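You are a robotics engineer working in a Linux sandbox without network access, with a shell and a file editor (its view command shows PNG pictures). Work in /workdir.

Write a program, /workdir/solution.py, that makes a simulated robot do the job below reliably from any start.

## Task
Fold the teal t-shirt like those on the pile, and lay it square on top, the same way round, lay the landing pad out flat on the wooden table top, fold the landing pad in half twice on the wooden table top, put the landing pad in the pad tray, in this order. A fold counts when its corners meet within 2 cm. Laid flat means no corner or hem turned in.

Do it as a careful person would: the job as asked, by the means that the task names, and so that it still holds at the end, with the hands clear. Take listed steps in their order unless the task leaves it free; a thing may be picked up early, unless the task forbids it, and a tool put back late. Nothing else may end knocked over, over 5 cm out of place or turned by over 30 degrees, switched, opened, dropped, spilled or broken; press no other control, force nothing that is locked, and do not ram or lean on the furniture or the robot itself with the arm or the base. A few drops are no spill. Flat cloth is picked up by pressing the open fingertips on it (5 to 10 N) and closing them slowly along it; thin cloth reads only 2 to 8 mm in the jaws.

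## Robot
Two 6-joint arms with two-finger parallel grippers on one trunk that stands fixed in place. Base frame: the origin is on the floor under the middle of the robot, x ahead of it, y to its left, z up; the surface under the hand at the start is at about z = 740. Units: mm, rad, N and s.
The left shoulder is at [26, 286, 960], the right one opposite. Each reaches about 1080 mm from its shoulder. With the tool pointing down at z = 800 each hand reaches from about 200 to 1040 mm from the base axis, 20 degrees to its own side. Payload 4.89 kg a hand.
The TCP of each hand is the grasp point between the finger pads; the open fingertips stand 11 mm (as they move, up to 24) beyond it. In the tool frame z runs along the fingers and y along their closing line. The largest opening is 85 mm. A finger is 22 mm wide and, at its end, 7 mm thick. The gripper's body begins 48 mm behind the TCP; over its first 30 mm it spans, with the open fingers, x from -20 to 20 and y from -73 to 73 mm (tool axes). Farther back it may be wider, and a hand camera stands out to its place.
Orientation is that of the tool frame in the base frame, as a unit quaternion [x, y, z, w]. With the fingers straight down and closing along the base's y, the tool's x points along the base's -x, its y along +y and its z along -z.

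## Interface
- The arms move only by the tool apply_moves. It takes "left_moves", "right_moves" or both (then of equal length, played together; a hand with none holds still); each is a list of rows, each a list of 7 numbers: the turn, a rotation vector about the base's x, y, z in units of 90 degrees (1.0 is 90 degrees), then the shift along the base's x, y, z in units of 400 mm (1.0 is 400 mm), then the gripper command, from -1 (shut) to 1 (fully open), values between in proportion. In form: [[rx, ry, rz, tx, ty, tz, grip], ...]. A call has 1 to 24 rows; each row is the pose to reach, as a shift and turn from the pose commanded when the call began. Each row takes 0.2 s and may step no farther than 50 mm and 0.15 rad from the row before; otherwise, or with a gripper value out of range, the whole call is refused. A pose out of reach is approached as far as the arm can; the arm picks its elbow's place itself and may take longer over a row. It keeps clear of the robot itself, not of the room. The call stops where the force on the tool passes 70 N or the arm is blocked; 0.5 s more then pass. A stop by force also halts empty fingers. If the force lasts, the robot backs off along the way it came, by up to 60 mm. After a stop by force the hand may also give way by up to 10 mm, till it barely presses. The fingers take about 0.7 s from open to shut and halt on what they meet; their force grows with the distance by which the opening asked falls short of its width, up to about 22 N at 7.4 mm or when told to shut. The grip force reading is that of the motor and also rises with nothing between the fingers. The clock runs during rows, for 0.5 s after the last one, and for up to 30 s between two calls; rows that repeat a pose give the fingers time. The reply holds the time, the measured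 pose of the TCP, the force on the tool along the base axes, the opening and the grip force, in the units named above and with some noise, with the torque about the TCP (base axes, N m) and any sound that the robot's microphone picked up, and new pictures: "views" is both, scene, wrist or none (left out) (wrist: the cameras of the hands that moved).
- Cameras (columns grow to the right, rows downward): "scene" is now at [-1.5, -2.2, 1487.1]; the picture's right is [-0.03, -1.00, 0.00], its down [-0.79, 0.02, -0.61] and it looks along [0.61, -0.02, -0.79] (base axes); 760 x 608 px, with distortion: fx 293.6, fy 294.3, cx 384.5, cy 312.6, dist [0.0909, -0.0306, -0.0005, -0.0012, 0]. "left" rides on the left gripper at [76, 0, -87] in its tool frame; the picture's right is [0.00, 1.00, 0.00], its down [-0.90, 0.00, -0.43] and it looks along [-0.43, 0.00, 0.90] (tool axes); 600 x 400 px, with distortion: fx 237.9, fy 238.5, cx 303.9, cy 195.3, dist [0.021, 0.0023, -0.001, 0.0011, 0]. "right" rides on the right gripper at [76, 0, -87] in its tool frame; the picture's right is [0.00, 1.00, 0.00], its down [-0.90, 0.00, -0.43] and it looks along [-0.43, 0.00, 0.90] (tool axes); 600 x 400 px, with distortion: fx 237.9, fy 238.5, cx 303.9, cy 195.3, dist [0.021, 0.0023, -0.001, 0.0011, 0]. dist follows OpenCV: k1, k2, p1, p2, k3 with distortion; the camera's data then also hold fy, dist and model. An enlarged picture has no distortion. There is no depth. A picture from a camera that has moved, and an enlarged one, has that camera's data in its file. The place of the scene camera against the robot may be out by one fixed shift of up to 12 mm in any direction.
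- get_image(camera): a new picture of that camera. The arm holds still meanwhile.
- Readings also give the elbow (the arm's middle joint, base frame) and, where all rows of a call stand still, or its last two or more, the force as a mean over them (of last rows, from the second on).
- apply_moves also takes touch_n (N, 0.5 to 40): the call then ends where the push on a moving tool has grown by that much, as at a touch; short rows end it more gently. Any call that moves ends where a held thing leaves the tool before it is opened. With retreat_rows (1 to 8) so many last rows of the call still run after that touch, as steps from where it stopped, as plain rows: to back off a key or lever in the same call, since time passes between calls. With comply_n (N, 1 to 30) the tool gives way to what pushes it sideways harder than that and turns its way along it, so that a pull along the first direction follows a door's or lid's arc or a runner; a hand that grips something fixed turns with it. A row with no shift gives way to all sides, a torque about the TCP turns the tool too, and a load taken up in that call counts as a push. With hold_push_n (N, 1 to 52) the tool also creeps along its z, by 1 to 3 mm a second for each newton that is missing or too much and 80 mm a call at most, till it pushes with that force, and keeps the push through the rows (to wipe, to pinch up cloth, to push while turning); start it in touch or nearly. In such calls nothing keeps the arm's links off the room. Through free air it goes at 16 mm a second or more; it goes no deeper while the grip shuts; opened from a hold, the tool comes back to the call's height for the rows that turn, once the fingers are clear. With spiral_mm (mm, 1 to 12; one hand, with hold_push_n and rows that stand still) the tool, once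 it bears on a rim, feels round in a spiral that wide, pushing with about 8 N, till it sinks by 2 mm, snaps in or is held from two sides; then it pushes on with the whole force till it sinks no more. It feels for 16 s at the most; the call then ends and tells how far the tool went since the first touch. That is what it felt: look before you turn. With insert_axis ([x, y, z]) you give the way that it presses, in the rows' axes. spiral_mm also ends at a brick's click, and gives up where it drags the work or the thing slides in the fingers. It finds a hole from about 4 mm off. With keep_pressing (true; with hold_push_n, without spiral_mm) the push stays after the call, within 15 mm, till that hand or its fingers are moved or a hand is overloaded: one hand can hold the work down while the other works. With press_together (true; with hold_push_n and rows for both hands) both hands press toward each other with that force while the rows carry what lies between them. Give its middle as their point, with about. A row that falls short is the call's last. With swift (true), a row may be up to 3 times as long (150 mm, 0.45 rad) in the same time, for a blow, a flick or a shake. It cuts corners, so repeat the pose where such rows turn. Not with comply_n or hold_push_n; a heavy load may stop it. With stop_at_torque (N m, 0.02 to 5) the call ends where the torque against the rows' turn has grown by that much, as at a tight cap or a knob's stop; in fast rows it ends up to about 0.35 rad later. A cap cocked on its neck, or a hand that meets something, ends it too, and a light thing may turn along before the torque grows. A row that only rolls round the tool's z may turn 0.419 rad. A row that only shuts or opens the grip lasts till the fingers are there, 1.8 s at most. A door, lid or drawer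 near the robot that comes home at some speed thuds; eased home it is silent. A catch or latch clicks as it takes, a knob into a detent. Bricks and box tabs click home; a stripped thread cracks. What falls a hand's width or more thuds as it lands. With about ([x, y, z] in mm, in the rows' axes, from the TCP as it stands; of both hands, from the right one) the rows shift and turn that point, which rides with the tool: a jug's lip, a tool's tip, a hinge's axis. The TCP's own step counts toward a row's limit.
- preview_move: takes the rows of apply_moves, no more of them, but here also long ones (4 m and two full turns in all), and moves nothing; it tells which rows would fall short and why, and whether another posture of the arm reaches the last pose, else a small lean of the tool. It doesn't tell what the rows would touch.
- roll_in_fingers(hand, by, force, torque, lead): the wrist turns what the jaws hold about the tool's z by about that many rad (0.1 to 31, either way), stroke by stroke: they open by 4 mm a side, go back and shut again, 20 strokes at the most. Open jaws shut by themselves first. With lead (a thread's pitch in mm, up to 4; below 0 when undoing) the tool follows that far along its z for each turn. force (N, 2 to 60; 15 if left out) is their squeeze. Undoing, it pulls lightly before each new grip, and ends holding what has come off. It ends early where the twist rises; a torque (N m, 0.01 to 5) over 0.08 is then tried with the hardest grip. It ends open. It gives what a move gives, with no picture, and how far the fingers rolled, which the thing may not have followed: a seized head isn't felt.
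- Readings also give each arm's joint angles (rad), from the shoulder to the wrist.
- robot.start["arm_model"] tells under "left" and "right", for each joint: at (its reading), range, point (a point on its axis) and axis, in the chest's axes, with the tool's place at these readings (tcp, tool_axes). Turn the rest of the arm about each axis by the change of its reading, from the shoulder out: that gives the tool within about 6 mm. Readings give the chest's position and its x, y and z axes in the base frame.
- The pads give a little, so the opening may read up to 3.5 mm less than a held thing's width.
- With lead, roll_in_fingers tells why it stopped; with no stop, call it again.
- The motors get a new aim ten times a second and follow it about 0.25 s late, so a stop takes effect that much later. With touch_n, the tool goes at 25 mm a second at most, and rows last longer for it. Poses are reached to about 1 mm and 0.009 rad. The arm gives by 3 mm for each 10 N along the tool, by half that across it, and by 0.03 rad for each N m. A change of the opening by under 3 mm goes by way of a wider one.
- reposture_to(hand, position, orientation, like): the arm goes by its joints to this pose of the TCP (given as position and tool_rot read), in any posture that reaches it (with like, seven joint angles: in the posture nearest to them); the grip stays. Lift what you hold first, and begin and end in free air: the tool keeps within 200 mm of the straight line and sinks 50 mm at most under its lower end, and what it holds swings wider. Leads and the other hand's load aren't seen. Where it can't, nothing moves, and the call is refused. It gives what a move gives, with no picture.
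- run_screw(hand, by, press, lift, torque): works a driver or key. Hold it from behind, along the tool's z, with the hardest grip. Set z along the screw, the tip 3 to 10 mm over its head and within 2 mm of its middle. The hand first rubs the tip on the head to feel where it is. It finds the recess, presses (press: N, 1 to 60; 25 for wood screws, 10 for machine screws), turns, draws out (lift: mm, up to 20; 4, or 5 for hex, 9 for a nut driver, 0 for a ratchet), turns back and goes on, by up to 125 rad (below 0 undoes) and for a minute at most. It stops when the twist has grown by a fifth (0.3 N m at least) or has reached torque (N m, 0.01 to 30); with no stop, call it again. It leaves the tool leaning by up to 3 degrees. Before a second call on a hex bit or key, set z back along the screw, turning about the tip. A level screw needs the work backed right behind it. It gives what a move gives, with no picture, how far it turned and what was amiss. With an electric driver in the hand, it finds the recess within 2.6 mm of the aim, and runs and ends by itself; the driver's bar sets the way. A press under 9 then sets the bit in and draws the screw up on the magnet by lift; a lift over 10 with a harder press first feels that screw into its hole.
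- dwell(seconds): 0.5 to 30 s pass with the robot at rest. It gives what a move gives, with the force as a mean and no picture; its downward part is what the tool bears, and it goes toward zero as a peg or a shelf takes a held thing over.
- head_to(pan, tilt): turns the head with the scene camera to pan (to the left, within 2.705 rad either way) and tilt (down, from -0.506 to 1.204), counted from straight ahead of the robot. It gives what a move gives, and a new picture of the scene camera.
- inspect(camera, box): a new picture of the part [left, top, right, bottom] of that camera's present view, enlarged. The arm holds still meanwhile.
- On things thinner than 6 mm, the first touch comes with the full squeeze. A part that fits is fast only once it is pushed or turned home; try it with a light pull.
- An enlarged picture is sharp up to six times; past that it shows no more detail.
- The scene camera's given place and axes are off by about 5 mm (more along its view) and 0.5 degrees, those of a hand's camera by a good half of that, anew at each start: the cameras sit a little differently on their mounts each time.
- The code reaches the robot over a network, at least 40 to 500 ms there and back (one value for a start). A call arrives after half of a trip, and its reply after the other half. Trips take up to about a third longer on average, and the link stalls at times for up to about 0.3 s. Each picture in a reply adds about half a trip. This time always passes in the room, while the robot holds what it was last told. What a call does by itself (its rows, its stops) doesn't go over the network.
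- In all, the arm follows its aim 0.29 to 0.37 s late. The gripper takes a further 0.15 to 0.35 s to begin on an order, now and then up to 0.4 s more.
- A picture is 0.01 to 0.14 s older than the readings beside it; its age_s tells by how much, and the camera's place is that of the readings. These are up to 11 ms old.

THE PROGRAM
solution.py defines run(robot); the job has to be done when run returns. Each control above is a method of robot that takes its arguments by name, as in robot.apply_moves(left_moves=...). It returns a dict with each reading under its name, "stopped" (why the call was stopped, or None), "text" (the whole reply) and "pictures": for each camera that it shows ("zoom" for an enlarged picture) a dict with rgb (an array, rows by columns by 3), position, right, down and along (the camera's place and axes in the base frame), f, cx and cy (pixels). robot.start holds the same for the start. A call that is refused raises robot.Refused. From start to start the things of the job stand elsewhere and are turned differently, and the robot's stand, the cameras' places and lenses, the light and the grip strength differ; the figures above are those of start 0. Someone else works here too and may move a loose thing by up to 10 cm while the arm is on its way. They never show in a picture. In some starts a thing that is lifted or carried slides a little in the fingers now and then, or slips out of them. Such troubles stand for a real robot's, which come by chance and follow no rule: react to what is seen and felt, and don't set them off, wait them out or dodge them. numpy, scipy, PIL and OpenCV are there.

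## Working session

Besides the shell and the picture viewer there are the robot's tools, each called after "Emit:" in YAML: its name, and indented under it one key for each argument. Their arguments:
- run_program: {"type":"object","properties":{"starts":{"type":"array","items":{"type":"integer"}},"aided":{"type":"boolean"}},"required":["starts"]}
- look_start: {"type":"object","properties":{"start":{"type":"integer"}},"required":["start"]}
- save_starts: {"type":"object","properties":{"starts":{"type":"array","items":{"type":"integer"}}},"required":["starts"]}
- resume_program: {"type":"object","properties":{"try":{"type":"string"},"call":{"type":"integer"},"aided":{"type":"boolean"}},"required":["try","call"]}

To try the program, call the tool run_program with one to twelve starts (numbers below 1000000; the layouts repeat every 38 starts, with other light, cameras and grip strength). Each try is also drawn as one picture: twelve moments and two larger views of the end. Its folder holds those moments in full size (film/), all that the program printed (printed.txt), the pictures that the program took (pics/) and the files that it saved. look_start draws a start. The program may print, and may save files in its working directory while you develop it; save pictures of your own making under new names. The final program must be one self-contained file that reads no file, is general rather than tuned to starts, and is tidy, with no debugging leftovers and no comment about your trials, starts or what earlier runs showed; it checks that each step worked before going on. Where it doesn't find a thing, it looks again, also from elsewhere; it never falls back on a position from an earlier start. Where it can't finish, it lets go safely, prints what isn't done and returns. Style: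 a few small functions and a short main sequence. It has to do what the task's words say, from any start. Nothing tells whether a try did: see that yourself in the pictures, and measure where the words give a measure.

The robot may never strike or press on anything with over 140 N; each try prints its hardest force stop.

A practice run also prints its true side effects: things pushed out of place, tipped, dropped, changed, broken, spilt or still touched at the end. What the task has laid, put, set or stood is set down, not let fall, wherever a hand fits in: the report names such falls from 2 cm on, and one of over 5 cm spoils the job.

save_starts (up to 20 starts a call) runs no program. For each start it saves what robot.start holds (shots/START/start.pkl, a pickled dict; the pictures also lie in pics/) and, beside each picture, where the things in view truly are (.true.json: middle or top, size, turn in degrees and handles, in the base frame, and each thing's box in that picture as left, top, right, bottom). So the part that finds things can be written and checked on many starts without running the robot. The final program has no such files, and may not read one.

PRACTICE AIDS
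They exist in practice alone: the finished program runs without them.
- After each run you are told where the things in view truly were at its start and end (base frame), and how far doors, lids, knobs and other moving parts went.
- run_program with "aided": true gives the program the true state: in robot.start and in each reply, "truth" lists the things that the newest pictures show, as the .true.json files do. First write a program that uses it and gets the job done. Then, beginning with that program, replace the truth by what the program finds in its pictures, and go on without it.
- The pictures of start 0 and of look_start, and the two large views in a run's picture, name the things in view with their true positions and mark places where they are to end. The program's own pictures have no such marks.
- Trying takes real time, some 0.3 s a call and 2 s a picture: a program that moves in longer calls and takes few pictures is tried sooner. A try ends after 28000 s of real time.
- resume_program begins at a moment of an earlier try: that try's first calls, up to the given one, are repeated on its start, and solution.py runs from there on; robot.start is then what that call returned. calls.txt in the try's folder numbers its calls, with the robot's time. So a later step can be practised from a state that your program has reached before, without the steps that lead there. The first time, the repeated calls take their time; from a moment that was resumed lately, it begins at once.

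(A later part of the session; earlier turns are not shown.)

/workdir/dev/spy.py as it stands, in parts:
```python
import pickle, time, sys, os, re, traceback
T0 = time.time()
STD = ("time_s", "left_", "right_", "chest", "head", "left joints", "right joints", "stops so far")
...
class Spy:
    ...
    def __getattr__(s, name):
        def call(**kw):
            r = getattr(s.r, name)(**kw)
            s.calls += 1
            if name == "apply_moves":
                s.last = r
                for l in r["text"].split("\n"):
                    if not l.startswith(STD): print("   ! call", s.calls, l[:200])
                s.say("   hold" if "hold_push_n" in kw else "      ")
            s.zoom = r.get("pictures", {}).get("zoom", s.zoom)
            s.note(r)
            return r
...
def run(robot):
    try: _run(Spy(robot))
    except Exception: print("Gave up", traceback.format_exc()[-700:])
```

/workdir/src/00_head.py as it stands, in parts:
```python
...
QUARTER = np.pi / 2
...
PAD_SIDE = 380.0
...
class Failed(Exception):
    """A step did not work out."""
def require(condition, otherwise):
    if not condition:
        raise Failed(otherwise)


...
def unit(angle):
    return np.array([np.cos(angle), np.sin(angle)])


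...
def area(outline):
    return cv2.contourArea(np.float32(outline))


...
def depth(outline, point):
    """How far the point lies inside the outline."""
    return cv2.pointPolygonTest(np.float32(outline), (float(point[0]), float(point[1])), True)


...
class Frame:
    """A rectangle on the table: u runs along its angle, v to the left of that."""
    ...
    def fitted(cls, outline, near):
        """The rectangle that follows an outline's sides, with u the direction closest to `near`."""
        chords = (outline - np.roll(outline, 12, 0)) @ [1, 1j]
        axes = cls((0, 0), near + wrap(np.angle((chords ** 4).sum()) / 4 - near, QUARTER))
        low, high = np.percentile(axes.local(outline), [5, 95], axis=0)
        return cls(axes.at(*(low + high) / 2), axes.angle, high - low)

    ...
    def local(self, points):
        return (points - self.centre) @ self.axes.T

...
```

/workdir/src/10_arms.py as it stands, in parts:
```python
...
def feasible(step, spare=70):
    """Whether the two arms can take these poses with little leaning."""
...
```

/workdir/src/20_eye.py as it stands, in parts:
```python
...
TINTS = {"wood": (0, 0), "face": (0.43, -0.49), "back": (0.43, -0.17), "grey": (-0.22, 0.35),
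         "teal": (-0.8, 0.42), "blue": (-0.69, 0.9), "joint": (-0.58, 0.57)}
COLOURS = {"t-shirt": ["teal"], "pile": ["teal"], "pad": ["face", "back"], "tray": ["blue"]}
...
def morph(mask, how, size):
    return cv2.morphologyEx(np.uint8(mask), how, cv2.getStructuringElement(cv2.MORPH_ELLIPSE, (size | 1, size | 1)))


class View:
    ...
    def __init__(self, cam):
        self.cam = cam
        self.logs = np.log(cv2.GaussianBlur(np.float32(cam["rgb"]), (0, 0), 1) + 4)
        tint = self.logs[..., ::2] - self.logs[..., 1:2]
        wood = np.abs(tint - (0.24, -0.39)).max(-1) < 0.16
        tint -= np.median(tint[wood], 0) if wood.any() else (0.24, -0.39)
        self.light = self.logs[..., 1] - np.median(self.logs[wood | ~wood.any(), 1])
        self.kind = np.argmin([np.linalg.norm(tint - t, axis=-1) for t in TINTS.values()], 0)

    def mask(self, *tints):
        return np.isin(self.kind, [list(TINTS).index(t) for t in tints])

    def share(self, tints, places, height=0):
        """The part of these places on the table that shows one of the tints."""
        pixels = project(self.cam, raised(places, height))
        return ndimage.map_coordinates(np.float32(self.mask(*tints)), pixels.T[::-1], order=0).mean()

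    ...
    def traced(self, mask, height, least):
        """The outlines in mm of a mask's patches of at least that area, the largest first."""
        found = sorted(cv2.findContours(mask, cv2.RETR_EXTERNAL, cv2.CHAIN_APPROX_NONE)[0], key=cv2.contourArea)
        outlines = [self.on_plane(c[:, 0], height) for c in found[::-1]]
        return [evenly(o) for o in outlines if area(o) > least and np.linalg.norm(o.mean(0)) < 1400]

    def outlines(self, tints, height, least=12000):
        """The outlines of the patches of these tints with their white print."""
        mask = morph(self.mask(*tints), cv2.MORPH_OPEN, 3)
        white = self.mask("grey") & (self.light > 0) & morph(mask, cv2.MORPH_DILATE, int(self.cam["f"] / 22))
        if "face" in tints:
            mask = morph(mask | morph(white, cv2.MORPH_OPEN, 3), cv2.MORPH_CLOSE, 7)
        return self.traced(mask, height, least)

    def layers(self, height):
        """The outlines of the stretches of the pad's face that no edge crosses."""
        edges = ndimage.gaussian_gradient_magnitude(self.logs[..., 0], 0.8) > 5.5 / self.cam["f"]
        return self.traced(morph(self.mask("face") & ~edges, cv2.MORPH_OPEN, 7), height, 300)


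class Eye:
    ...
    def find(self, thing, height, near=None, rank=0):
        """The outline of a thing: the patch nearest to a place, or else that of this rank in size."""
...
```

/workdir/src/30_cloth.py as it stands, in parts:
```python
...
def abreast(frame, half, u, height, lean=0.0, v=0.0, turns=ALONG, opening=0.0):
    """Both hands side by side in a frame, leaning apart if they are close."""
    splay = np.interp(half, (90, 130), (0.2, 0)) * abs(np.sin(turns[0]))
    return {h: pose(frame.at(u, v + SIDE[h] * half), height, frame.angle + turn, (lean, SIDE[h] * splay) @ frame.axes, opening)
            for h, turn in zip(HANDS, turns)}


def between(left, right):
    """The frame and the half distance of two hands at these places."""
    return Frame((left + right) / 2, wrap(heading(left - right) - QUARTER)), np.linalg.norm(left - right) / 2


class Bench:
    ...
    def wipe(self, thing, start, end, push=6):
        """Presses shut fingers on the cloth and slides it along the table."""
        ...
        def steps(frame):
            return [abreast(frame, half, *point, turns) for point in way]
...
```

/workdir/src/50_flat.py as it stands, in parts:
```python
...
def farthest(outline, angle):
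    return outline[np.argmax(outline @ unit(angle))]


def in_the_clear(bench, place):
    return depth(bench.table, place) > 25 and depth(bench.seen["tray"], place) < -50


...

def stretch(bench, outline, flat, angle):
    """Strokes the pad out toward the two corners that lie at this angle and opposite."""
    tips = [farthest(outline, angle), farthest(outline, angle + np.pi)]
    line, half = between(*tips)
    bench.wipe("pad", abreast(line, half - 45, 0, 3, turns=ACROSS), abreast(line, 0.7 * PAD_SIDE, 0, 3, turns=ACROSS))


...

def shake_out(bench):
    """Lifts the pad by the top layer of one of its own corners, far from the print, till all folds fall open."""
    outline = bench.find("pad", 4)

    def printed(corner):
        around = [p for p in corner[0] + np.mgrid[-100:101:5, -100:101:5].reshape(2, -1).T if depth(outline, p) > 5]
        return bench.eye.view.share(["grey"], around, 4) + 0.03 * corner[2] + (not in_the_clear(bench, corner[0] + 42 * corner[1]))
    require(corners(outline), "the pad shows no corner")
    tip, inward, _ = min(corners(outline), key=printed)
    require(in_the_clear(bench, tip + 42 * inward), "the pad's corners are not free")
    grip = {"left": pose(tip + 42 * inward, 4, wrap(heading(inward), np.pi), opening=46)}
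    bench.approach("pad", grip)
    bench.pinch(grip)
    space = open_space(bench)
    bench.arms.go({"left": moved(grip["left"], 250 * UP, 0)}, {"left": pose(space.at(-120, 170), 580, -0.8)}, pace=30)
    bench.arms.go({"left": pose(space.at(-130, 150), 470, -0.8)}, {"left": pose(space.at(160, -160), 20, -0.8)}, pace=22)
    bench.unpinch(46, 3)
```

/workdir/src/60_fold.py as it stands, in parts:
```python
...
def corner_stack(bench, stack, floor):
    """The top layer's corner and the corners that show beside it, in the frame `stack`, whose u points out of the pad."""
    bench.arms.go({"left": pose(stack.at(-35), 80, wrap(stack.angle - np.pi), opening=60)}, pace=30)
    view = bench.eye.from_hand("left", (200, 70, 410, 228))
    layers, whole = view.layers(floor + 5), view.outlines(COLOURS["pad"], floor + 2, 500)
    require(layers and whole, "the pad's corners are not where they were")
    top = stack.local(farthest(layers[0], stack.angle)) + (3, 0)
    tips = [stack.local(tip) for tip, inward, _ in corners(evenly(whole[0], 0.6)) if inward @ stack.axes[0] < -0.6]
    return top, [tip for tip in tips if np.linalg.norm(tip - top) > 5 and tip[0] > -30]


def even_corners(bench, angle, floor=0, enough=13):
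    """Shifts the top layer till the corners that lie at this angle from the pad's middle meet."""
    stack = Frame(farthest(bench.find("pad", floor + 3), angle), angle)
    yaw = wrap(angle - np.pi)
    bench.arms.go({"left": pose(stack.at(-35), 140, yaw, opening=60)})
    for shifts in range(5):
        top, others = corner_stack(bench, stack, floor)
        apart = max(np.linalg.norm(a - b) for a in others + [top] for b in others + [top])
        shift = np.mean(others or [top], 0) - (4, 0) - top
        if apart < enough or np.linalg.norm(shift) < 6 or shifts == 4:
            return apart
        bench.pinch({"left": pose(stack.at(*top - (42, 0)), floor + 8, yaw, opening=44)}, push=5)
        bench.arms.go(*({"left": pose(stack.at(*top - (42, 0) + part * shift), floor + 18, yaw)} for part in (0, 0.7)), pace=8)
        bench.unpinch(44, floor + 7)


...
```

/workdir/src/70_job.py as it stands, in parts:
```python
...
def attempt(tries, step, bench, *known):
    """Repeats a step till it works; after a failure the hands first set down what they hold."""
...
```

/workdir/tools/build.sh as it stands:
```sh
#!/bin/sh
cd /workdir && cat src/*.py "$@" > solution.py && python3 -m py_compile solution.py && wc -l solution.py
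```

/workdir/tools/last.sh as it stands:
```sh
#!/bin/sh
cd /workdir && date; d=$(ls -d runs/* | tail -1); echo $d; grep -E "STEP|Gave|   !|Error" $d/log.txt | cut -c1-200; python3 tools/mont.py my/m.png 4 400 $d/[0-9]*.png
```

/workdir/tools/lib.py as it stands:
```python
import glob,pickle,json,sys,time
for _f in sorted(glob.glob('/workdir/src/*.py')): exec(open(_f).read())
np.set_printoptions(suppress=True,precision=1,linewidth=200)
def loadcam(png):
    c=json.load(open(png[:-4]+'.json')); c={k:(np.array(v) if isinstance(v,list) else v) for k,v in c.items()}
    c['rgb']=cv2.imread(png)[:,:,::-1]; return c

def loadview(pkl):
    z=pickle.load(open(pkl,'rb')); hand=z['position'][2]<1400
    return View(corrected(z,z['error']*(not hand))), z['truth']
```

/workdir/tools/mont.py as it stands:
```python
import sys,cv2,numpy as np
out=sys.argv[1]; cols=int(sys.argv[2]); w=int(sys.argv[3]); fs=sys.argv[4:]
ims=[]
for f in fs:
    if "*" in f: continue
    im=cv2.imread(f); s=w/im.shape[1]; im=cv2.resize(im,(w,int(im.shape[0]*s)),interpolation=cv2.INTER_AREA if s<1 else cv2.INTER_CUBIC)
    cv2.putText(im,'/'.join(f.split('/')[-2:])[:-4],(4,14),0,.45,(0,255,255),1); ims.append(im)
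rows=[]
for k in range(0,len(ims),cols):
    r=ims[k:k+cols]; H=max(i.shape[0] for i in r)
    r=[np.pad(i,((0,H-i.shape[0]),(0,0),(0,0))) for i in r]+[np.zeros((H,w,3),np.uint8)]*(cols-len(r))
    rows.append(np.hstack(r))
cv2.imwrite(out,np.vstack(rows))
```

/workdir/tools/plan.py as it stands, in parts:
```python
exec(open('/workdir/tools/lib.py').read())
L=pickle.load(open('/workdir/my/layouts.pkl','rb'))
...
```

Emit:
resume_program:
  try: "025_start83"
  call: 86
  aided: true

```text
start 83: the program ran to its end; ended at 759 s after 299 calls; force stops 1, the hardest at 70 N; side effects: pad tray was pushed out of place; picture: runs/029_start83/film.png
truly, at the start (base frame, mm): teal t-shirt middle [556.0, -200.0, 742.0], its own corners (two of the hem, then the upper outer ends) [[325.0, -33.0, 742.0], [325.0, -366.0, 742.0], [671.0, -452.0, 743.0], [671.0, 52.0, 743.0]], the middle of its top edge [759.0, -200.0, 742.0], 100% lying open; landing pad middle [432.0, 218.0, 739.0], its own corners [[259.0, 431.0, 727.0], [267.0, 52.0, 686.0], [598.0, 13.0, 749.0], [631.0, 393.0, 741.0]], 99% lying open; wooden table top top [655.0, -200.0, 740.0], turned -90.0 degrees; pad tray top [787.0, 396.0, 744.0], turned 6.0 degrees; pad tray middle [787.0, 396.0, 757.0], turned 6.0 degrees
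truly, at the end (base frame, mm): teal t-shirt middle [489.0, -826.0, 777.0], its own corners (two of the hem, then the upper outer ends) [[423.0, -799.0, 742.0], [412.0, -893.0, 742.0], [484.0, -891.0, 741.0], [487.0, -781.0, 741.0]], the middle of its top edge [525.0, -885.0, 745.0], 18% lying open; landing pad middle [502.0, 477.0, 746.0], its own corners [[447.0, 594.0, 741.0], [443.0, 583.0, 743.0], [422.0, 568.0, 741.0], [388.0, 522.0, 750.0]], 28% lying open; wooden table top top [655.0, -200.0, 740.0], turned -90.0 degrees; pad tray top [818.0, 461.0, 744.0], turned -7.0 degrees; folded teal t-shirt middle [495.0, -605.0, 771.0], turned -89.0 degrees; folded teal t-shirt middle [505.0, -601.0, 750.0], turned -91.0 degrees; pad tray middle [818.0, 461.0, 757.0], turned -7.0 degrees
```

```bash
/workdir/tools/last.sh
```

```text
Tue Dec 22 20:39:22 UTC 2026
runs/029_start83
STEP corner_stack t=192 [359,427] 2.46 size [0,0] seen [-2,-41] [[4,-8]] true [[3,-7],[-6,-40],[-9,-1],[-6,-3]] z [1,1,4,3] max 39 top 44 open 0.27 ok
STEP corner_stack t=207 [359,427] 2.46 size [0,0] seen [-1,-18] [[6,-14]] true [[4,-14],[-4,-17],[-6,-6],[-4,-9]] z [1,6,4,3] max 13 top 45 open 0.25 ok
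STEP even_corners t=207 [0,0] 0.00 size [0,0] apart 8 corners [[-4,6],[4,3],[0,-6],[0,-3]] max 13 top 45 open 0.25 ok
STEP shake_out t=249 [603,-26] -0.06 size [297,317] sides [119,254,267,128] diag [36,366] turn 1.9 top 37 open 0.42 ok
STEP hang_out t=296 [670,-2] -0.22 size [318,327] sides [113,315,337,133] diag [38,388] turn 1.3 top 36 open 0.48 ok
STEP stretch t=314 [579,-8] -0.28 size [323,293] sides [78,244,275,250] diag [177,295] turn 1.2 top 40 open 0.50 ok
STEP stretch t=333 [605,51] -0.52 size [227,377] sides [103,252,227,290] diag [393,186] turn -2.4 top 39 open 0.41 ok
STEP stretch t=350 [610,10] -0.52 size [267,351] sides [66,355,244,302] diag [354,344] turn -3.1 top 33 open 0.54 ok
STEP lay_flat t=350 [610,11] -0.52 size [266,351] sides [66,355,244,302] diag [354,344] turn -3.1 top 33 open 0.54 FAIL the pad does not lie flat
STEP hang_out t=405 [635,-20] 0.19 size [329,375] sides [297,352,160,366] diag [438,401] turn 0.2 top 20 open 0.80 ok
STEP stretch t=422 [610,-67] 0.23 size [330,369] sides [303,349,141,338] diag [366,431] turn 0.2 top 30 open 0.74 ok
STEP stretch t=440 [560,-42] 0.09 size [349,356] sides [307,360,264,331] diag [506,381] turn -0.1 top 32 open 0.67 ok
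STEP stretch t=457 [528,-91] 0.20 size [328,364] sides [252,367,218,322] diag [368,458] turn 0.2 top 26 open 0.76 ok
STEP lay_flat t=457 [528,-91] 0.20 size [328,364] sides [252,367,218,322] diag [368,458] turn 0.2 top 26 open 0.76 FAIL the pad does not lie flat
   ! call 154 stopped in row 7 (right hand): the force on the tool passed its limit at 70 N (the readings are from after the stop); the commanded pose is now the measured one
STEP hang_out t=505 [556,-33] 0.00 size [384,375] sides [370,377,365,367] diag [527,519] turn -0.0 top 14 open 0.99 ok
STEP lay_flat t=505 [556,-33] 0.00 size [384,375] sides [370,377,365,367] diag [527,519] turn -0.0 top 14 open 0.99 ok
STEP fold_once t=513 [556,-33] 0.00 size [384,375] pairs [-370,3] [-365,-7] max 370 top 14 open 0.99 FAIL something has been moved
STEP fold_once t=577 [563,8] -0.79 size [195,383] pairs [-16,1] [-2,1] max 16 top 15 open 0.52 ok
STEP corner_stack t=585 [639,207] 1.57 size [0,0] seen [5,-1] [] true [[2,0],[-10,-10]] z [4,2,1,1] max 16 top 15 open 0.52 ok
STEP even_corners t=585 [563,8] -0.79 size [195,383] apart 0 corners [[-6,191],[-3,-190],[-1,-190],[9,189]] max 16 top 15 open 0.52 ok
STEP corner_stack t=596 [370,-63] 3.14 size [0,0] seen [-42,-49] [[-1,0]] true [[-1,-2],[-2,0]] z [4,2,1,1] max 16 top 15 open 0.52 ok
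STEP even_corners t=603 [563,8] -0.79 size [195,383] corners [[-10,186],[-1,-187],[1,-189],[9,190]] max 20 top 15 open 0.52 FAIL a pinch missed the cloth
STEP corner_stack t=618 [368,-47] 3.14 size [0,0] seen [-42,-40] [[-1,2]] true [[-2,0],[-2,2]] z [3,2,1,1] max 20 top 15 open 0.52 ok
STEP corner_stack t=633 [368,-47] 3.14 size [0,0] seen [21,25] [] true [[17,26],[3,11]] z [3,1,1,1] max 62 top 22 open 0.52 ok
STEP even_corners t=633 [563,8] -0.79 size [195,383] apart 0 corners [[-33,165],[8,-193],[7,-172],[18,200]] max 62 top 22 open 0.52 ok
STEP take_doubled t=665 [542,10] 0.85 size [379,207] centres top -9.8 bottom 22.7 top 78 open 0.43 ok
STEP fold_again t=688 [496,471] -0.08 size [213,204] corners [[33,39],[-14,-2],[6,3],[-25,-40]] max 99 top 27 open 0.29 ok
STEP corner_stack t=693 [403,550] 2.27 size [0,0] seen [7,-8] [[-16,29],[0,-72]] true [[-1,-70],[4,-7],[-7,-25],[-15,27]] z [1,1,1,11] max 99 top 27 open 0.29 ok
STEP corner_stack t=709 [403,550] 2.27 size [0,0] seen [-5,-28] [[-3,-19],[-15,33],[5,-61]] true [[4,-61],[-4,-24],[-3,-19],[-14,32]] z [1,3,1,10] max 94 top 25 open 0.28 ok
STEP corner_stack t=724 [403,550] 2.27 size [0,0] seen [-1,-27] [[-2,-21],[5,-62]] true [[3,-61],[-3,-27],[-2,-21],[-13,31]] z [1,3,1,10] max 94 top 25 open 0.28 ok
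STEP corner_stack t=742 [403,550] 2.27 size [0,0] seen [-1,-31] [[1,-25],[6,-63]] true [[5,-63],[-3,-31],[0,-25],[-12,29]] z [1,5,1,10] max 94 top 25 open 0.28 ok
STEP corner_stack t=758 [403,550] 2.27 size [0,0] seen [2,-52] [[7,-62],[2,-27]] true [[5,-62],[-1,-52],[1,-26],[-12,30]] z [1,3,1,10] max 94 top 34 open 0.28 ok
STEP even_corners t=758 [496,471] -0.08 size [213,204] apart 35 corners [[20,29],[17,18],[-3,1],[-33,-48]] max 94 top 34 open 0.28 ok
Gave up the second fold's corners do not meet
```

View /workdir/my/m.png

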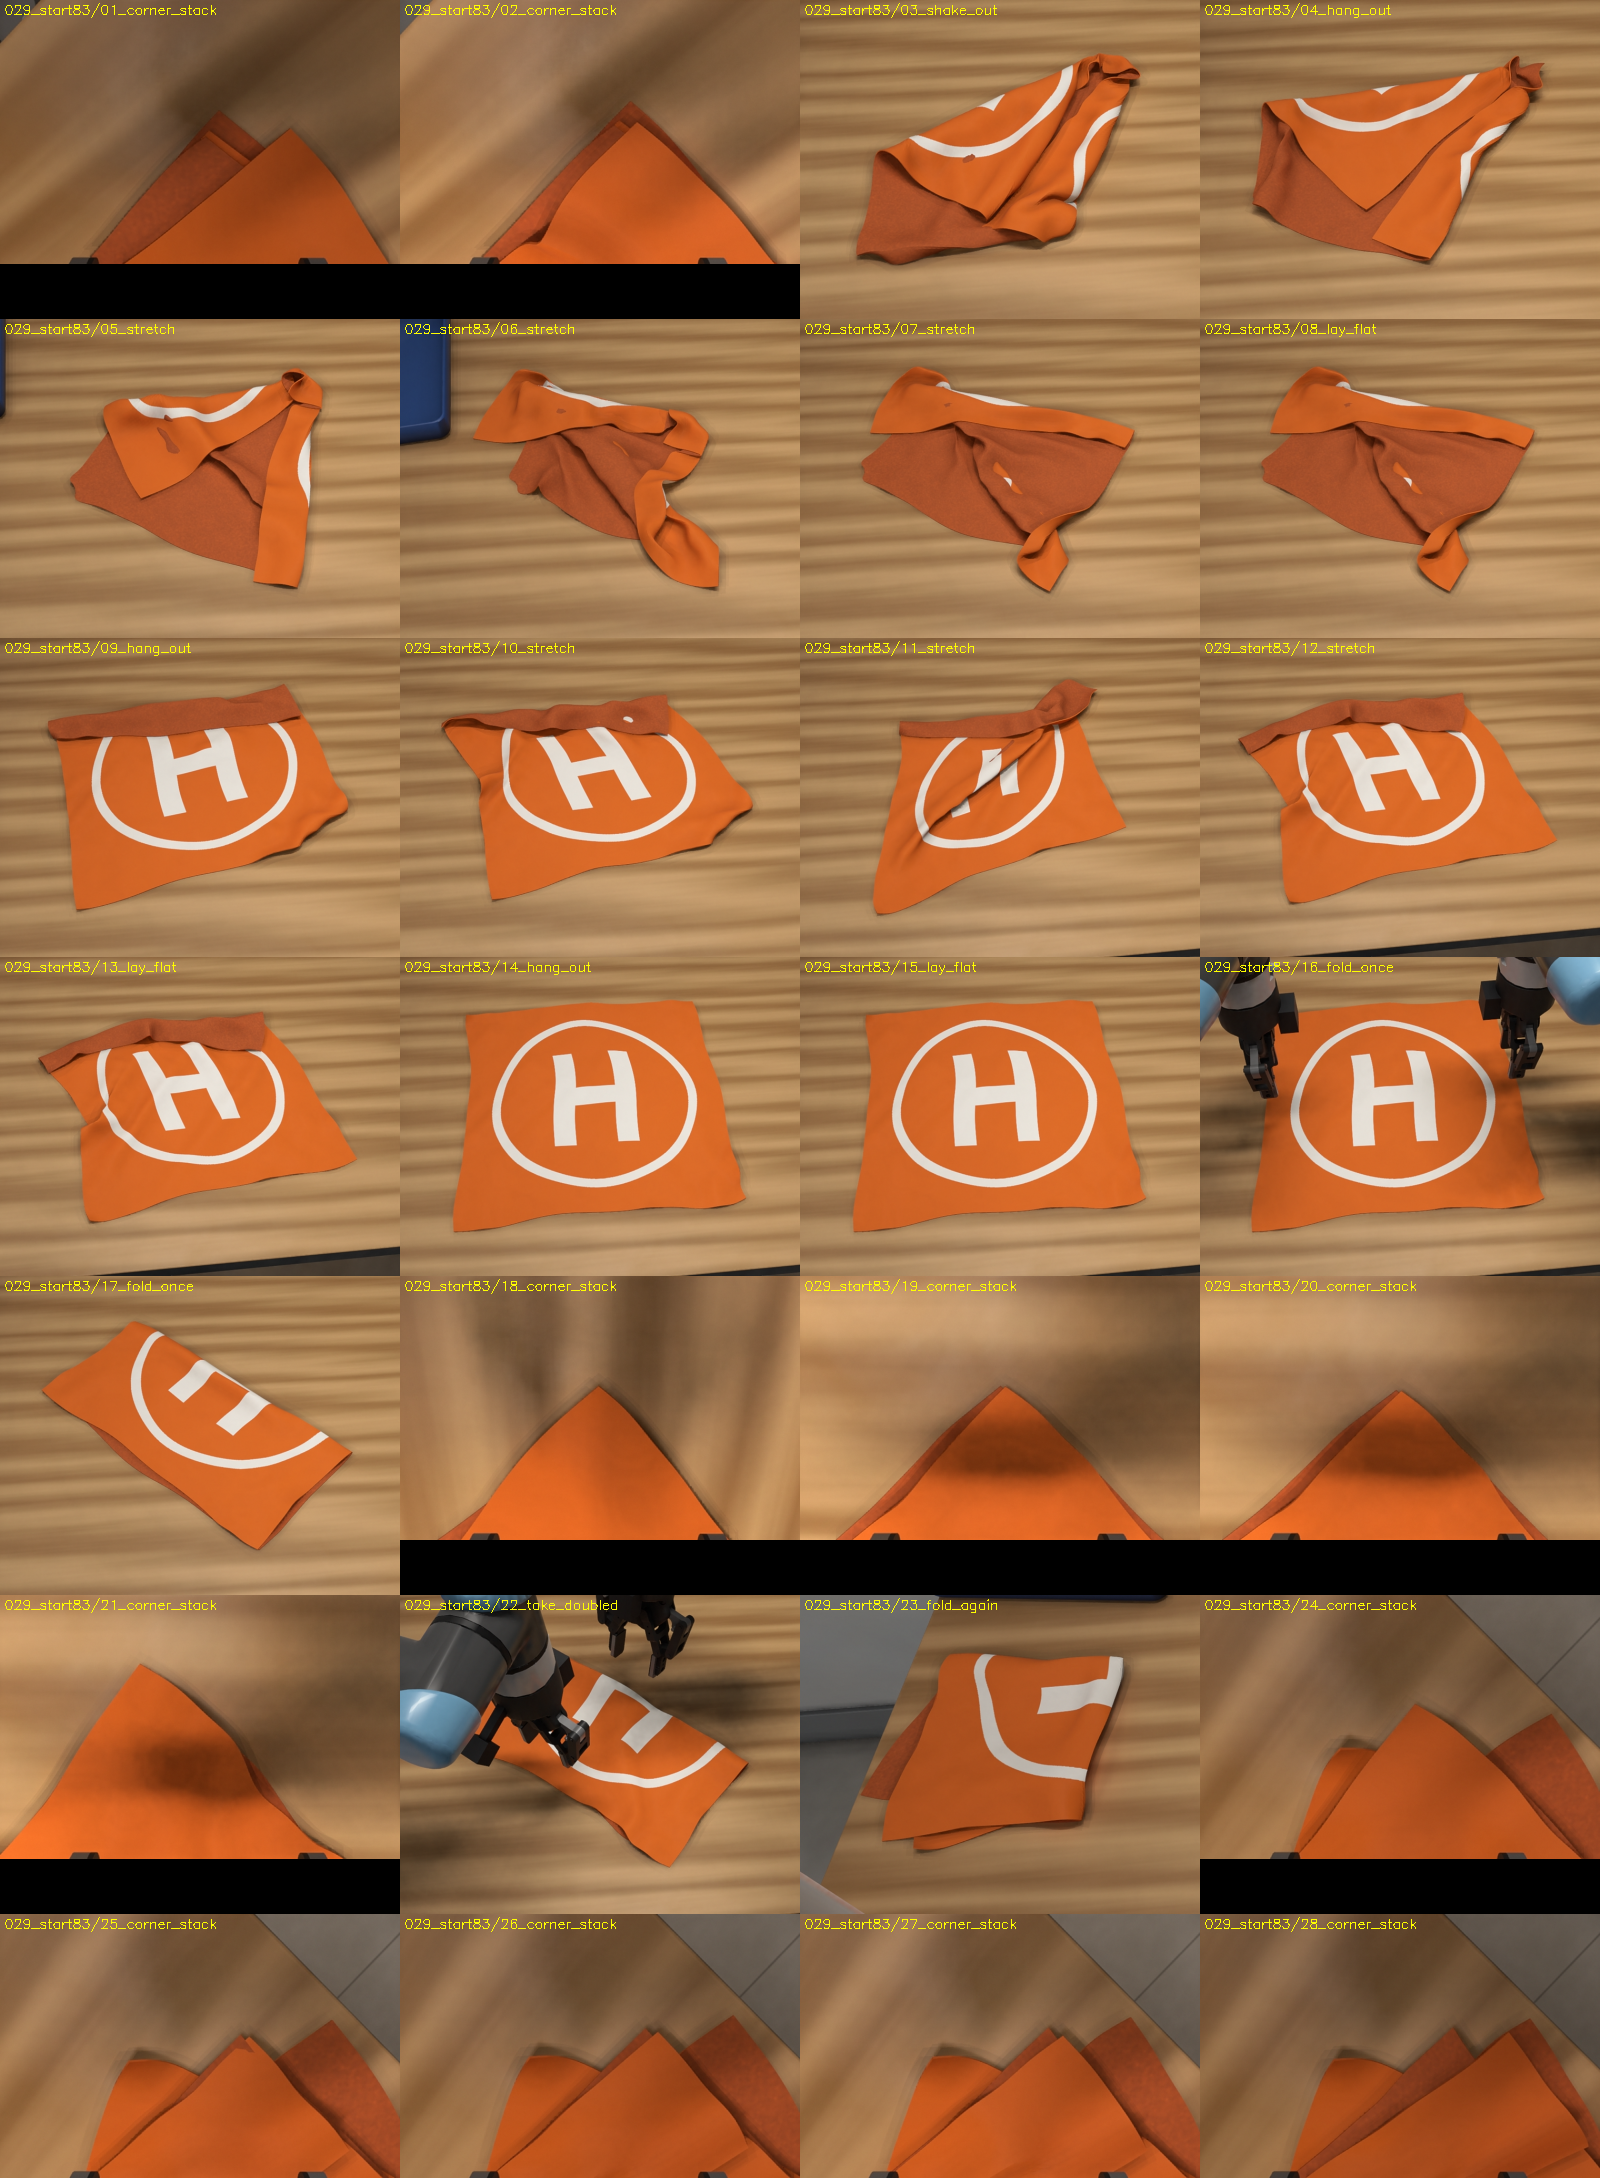

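```bash
cd /workdir
cat > /tmp/a.py <<'E'
exec(open('/workdir/tools/lib.py').read())
for f in sorted(glob.glob('runs/029*/*.pkl'))[:12]:
    v,t=loadview(f); print(f[17:],t.get('pad tray',{}).get('top'))
v,t=loadview('runs/029_start83/16_fold_once.pkl')
pal=np.uint8([(120,100,60),(255,120,0),(150,0,0),(128,128,128),(0,200,200),(0,0,255),(100,150,255)])
ims=[np.vstack([cv2.resize(r,(330,270)) for r in (v.cam['rgb'],pal[v.kind])])]
v0,_=loadview('runs/029_start83/15_lay_flat.pkl'); o=v0.outlines(COLOURS['pad'],2)[0]
inward=o.mean(0)-o; ins=o+10*inward/np.linalg.norm(inward,axis=1,keepdims=True); print(v.share(['wood'],ins,2))
for f in sorted(glob.glob('runs/029*/*corner_stack.pkl'))[:6]:
    v,t=loadview(f)
    g=[ndimage.gaussian_filter(v.logs[...,0]+v.logs[...,1],.8,order=o)/2 for o in ((0,1),(1,0))]
    g=np.hypot(*[x-cv2.medianBlur(np.uint8(np.clip(x*2000+128,0,255)),21)/2000+127.5/2000 for x in g])*v.cam['f']
    ims.append(np.vstack([cv2.resize(r,(280,270),interpolation=cv2.INTER_AREA) for r in (v.cam['rgb'],np.uint8(np.clip(g*50,0,255))[...,None].repeat(3,2))]))
cv2.imwrite('my/m.png',np.hstack(ims)[...,::-1])
E
python3 /tmp/a.py; grep -v TRUE runs/029_start83/log.txt | grep -B3 -A2 "70 N" | cut -c1-150 | head -8; grep -v TRUE runs/029_start83/log.txt | awk '/BEGIN hang_out/{n++} n==2' | head -14 | cut -c1-150
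```

```text
01_corner_stack.pkl [787.0, 396.0, 744.0]
02_corner_stack.pkl [787.0, 396.0, 744.0]
03_shake_out.pkl [787.0, 396.0, 744.0]
04_hang_out.pkl [787.0, 396.0, 744.0]
05_stretch.pkl [787.0, 396.0, 744.0]
06_stretch.pkl [787.0, 396.0, 744.0]
07_stretch.pkl [818.0, 461.0, 744.0]
08_lay_flat.pkl [818.0, 461.0, 744.0]
09_hang_out.pkl [818.0, 461.0, 744.0]
10_stretch.pkl [818.0, 461.0, 744.0]
11_stretch.pkl [818.0, 461.0, 744.0]
12_stretch.pkl [818.0, 461.0, 744.0]
0.12307692
BEGIN hang_out #148
       #151 t=465 w=596 l [369,17,831] F[1,1,0] o48.3 g0 r [410,-260,830] F[1,0,0] o48.4 g0
       #153 t=467 w=600 l [370,21,763] F[1,0,0] o48.3 g0 r [412,-262,763] F[0,0,1] o48.9 g0
   ! call 154 stopped in row 7 (right hand): the force on the tool passed its limit at 70 N (the readings are from after the stop); the commanded pose
   hold #154 t=470 w=608 l [373,2,766] F[0,1,2] o3.1 g3 r [410,-242,766] F[0,0,2] o2.8 g7
       #155 t=472 w=612 l [373,2,767] F[0,0,0] o3.1 g3 r [410,-242,767] F[0,0,0] o2.8 g7
BEGIN hang_out #90
       #93 t=358 w=351 l [587,124,829] F[0,0,0] o47.8 g0 r [437,-41,832] F[0,0,0] o48.2 g0
       #95 t=360 w=354 l [583,130,763] F[-1,0,3] o48.3 g1 r [433,-42,763] F[0,0,1] o48.2 g0
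   hold #96 t=363 w=364 l [570,115,766] F[-1,-1,10] o3.7 g6 r [446,-27,766] F[-1,-1,5] o10.4 g25
       #97 t=365 w=373 l [570,115,766] F[-2,-3,8] o3.7 g5 r [447,-27,766] F[0,-2,5] o10.4 g25
       #98 t=367 w=380 l [571,116,820] F[0,0,0] o3.2 g4 r [447,-27,822] F[1,0,0] o2.7 g25
       #99 t=368 w=384 l [575,118,824] F[0,0,1] o3.2 g4 r [444,-31,825] F[0,1,0] o2.7 g25
       #100 t=370 w=388 l [579,122,824] F[0,0,1] o3.2 g4 r [439,-35,824] F[0,-1,-1] o2.7 g25
       #101 t=372 w=393 l [582,127,824] F[1,1,0] o3.2 g4 r [436,-40,823] F[1,0,-1] o2.7 g25
       #102 t=374 w=398 l [588,132,825] F[0,1,1] o3.2 g5 r [432,-45,825] F[0,0,1] o2.7 g25
       #103 t=375 w=402 l [591,136,824] F[0,0,0] o3.2 g3 r [428,-49,825] F[0,0,0] o2.7 g24
       #104 t=377 w=406 l [595,141,824] F[0,-1,-1] o3.2 g4 r [424,-54,823] F[1,1,0] o2.7 g25
       #105 t=378 w=410 l [598,146,824] F[-2,-2,1] o3.4 g5 r [421,-58,823] F[2,2,1] o2.7 g25
       #106 t=384 w=431 l [339,106,1224] F[1,-3,0] o3.4 g5 r [340,-164,1226] F[1,2,0] o2.7 g24
```

View /workdir/my/m.png

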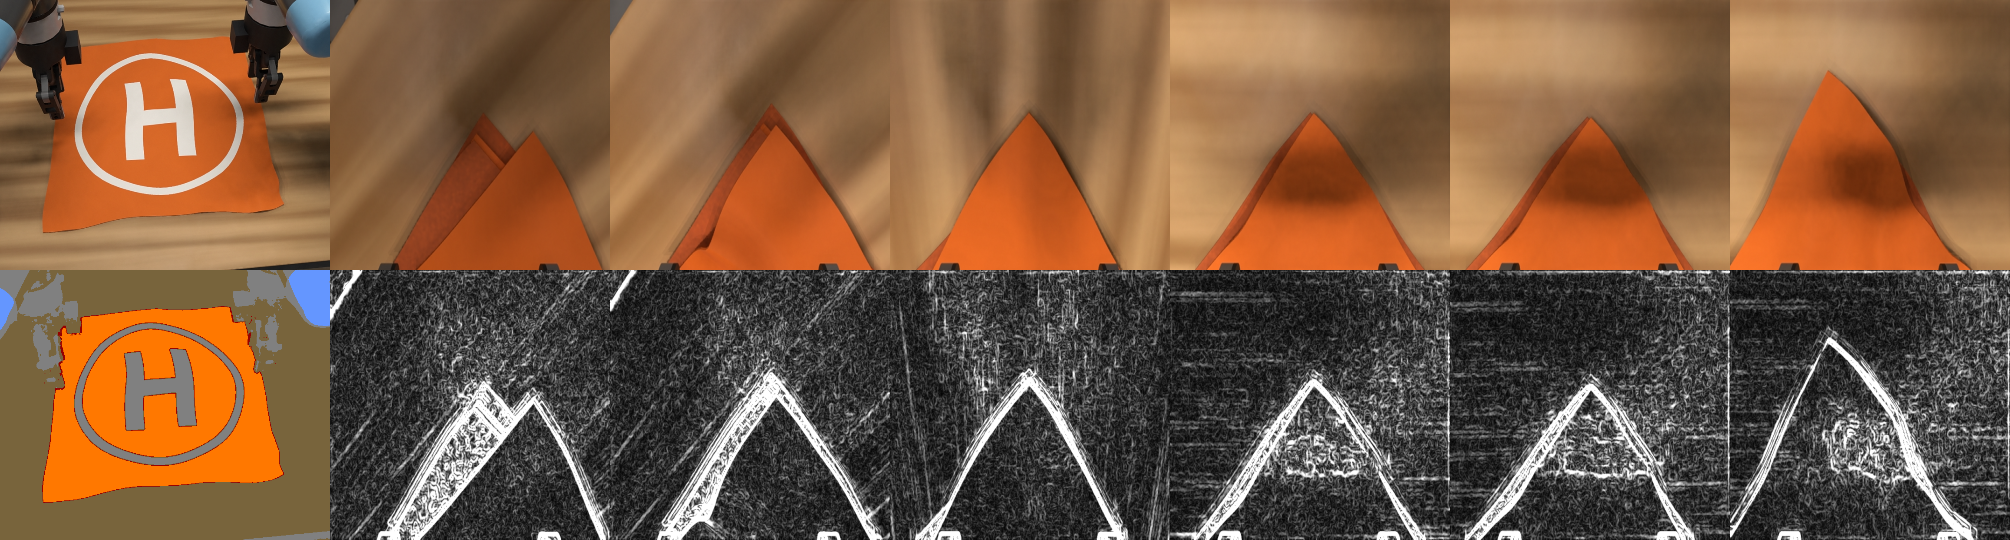

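```bash
cd /workdir && cat > tools/toptest.py <<'E'
exec(open('/workdir/tools/lib.py').read())
import re
D=[]
for d in sorted(sum((glob.glob('/workdir/runs/%s_*'%r) for r in sys.argv[1:]),[])):
    lines=[l for l in open(d+'/log.txt') if l.startswith('STEP corner_stack')]
    for f,l in zip(sorted(glob.glob(d+'/*corner_stack.pkl')),lines):
        m=re.search(r'\[(-?\d+),(-?\d+)\] (-?[\d.]+)',l); st=Frame((int(m[1]),int(m[2])),float(m[3]))
        v,t=loadview(f); c=np.array(t['landing pad']['own_corners']); loc=st.local(c[:,:2])
        k=1 if np.abs(loc[1]).max()<80 else 0
        D.append((f[14:],v,st,loc[k],4 if c[:,2].min()>743.5 else 0))
def layers(self,height,sig,wide,T,op):
    light=self.logs[...,:2].mean(-1)
    e=ndimage.gaussian_gradient_magnitude(light-(ndimage.gaussian_filter(light,wide) if wide else 0),sig)>T/self.cam['f']
    return self.traced(morph(self.mask('face')&~e,cv2.MORPH_OPEN,op),height,300)
for P in eval(open('/tmp/P').read()):
    E=[]
    for f,v,st,c,fl in D:
        o=layers(v,fl+5,*P); E.append(st.local(farthest(o[0],st.angle))-c if o else (99,99))
    E=np.array(E); m=np.median(E,0); r=np.linalg.norm(E-m,axis=1)
    print(P,'med',m,'n>4',(r>4).sum(),'n>8',(r>8).sum(),'of',len(r),[(D[i][0][:-17],E[i].round().tolist()) for i in np.argsort(-r)[:3] if r[i]>4])
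E
echo "[(.8,0,5.5,7),(1,0,12,7),(1,0,18,7),(1,4,4,7),(1,4,6,7),(1,4,8,9),(1.4,4,4,7),(1.4,6,6,9),(1,3,5,9)]" > /tmp/P; python3 tools/toptest.py 029
```

```text
(0.8, 0, 5.5, 7) med [-0.2 -0.7] n>4 3 n>8 2 of 11 [('029_start83/19', [-44.0, -47.0]), ('029_start83/20', [-43.0, -40.0]), ('029_start83/25', [-3.0, -4.0])]
(1, 0, 12, 7) med [ 0.2 -0.5] n>4 0 n>8 0 of 11 []
(1, 0, 18, 7) med [ 0.3 -0.6] n>4 0 n>8 0 of 11 []
(1, 4, 4, 7) med [-2. -1.] n>4 1 n>8 0 of 11 [('029_start83/25', [-5.0, -4.0])]
(1, 4, 6, 7) med [-1.3 -0.5] n>4 1 n>8 0 of 11 [('029_start83/25', [-5.0, -4.0])]
(1, 4, 8, 9) med [-1.  -0.2] n>4 1 n>8 0 of 11 [('029_start83/25', [-4.0, 5.0])]
(1.4, 4, 4, 7) med [-2.  -0.7] n>4 1 n>8 0 of 11 [('029_start83/25', [-5.0, -4.0])]
(1.4, 6, 6, 9) med [-0.8 -0.5] n>4 1 n>8 0 of 11 [('029_start83/25', [-4.0, 5.0])]
(1, 3, 5, 9) med [-1.6 -0.8] n>4 1 n>8 0 of 11 [('029_start83/25', [-5.0, -4.0])]
```

```bash
cd /workdir && cat > tools/sub.py <<'E'
import glob
def sub(a, b):
    hits=[p for p in glob.glob('/workdir/src/*.py') if a in open(p).read()]
    assert len(hits)==1 and open(hits[0]).read().count(a)==1,(a,hits)
    s=open(hits[0]).read(); open(hits[0],'w').write(s.replace(a,b))
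def cut(a, z, b):
    """replace from a up to (not including) z"""
    hits=[p for p in glob.glob('/workdir/src/*.py') if a in open(p).read()]
    assert len(hits)==1,(a,hits)
    s=open(hits[0]).read(); i=s.index(a); j=s.index(z,i+1) if z else len(s)
    open(hits[0],'w').write(s[:i]+b+s[j:])
E
python3 - <<'E'
exec(open('/workdir/tools/sub.py').read())
sub('''        edges = ndimage.gaussian_gradient_magnitude(self.logs[..., 0], 0.8) > 5.5 / self.cam["f"]
''','''        light = self.logs[..., :2].mean(-1)
        edges = ndimage.gaussian_gradient_magnitude(light - ndimage.gaussian_filter(light, 4), 1) > 6 / self.cam["f"]
''')
sub('stack.angle)) + (3, 0)','stack.angle)) + (2, 0)')
sub('''for t in TINTS.values()], 0)
''','''for t in TINTS.values()], 0)
        self.kind[self.mask("wood") & (self.light < -0.9)] = list(TINTS).index("grey")
''')
cut('def stretch(','def shake_out','''def stretch(bench, outline, flat):
    """Strokes the pad out along the shortest side that both hands reach, if any is too short."""
    tips = [farthest(outline, flat.angle + (k + 0.5) * QUARTER) - 42 * unit(flat.angle + (k + 0.5) * QUARTER) for k in range(4)]
    sides = [between(tips[k], tips[k - step]) for k in range(4) for step in (1, 3)]
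    for line, half in sorted(sides, key=lambda side: side[1] + 5 * abs(side[0].angle)):
        start, end = (abreast(line, w, 0, 3, turns=[-line.angle] * 2) for w in (half, PAD_SIDE / 2 - 10))
        if half < PAD_SIDE / 2 - 40 and all(feasible(step) and all(in_the_clear(bench, p) for p in step.values()) for step in (start, end)):
            return bench.wipe("pad", start, end)
    raise Failed("the pad does not lie flat")


def lay_flat(bench):
    flat = attempt(4, hang_out, bench)
    for strokes in range(4):
        outline = bench.find("pad", 2)
        flat = Frame.fitted(outline, flat.angle)
        require(not bench.eye.view.outlines(["back"], 2, 600), "part of the pad is turned over")
        rim = Frame(flat.centre, flat.angle, (PAD_SIDE, PAD_SIDE)).rim()
        if min(depth(outline, p) for p in rim) > -20 and area(outline) > 0.95 * PAD_SIDE ** 2:
            return flat
        require(strokes < STROKES, "the pad does not lie flat")
        stretch(bench, outline, flat)


STROKES = 2


''')
sub('''        if apart < enough or''','''        require(apart < 55, "the pad's corners are far apart")
        if apart < enough or''')
E
cat > dev/x.py <<'E'

STARTS = [77, 81, 87, 90, 91, 99, 103, 104, 105, 108, 82, 107]
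VAR = STARTS.index(K)
STROKES = (2, 0, 2)[VAR % 3]
HEEL = (0, 5, 9)[VAR // 4]
BUDGET = 400
E
python3 - <<'E'
s=open('/workdir/dev/spy.py').read()
s=s.replace('''            r = getattr(s.r, name)(**kw)
''','''            if s.last["time_s"] - s.start["time_s"] > BUDGET: raise TimeoutError("budget")
            r = getattr(s.r, name)(**kw)
''').replace('T0 = time.time()','T0 = time.time(); BUDGET = 9999')
s=s.replace('traceback.format_exc()[-700:]','traceback.format_exc()[-400:].replace("\\n", "|")')
open('/workdir/dev/spy.py','w').write(s)
E
cat > tools/steps.sh <<'E'
#!/bin/sh
# steps.sh RUN [pattern]
cd /workdir; for d in runs/$1_*; do echo "== ${d#*start} L$(( ${d#*start} % 38 ))"; grep -E "^(STEP (${2:-.})|VAR|Gave|   !|[A-Za-z]*Error)" $d/log.txt | sed -E 's/^STEP //; s/t=[0-9]+ \[[-0-9,]*\] [-0-9.]* //; s/size \[0,0\] //; s/ ok$//; s/; the commanded.*//; s/ \(the readings.*//; /^(corner_stack|take_d)/s/ top [0-9]+ open [0-9.]+//; s/^corner_stack/ cs/' | cut -c1-170; done
E
tools/build.sh dev/spy.py dev/padonly.py dev/x.py
```

```text
1029 solution.py
```

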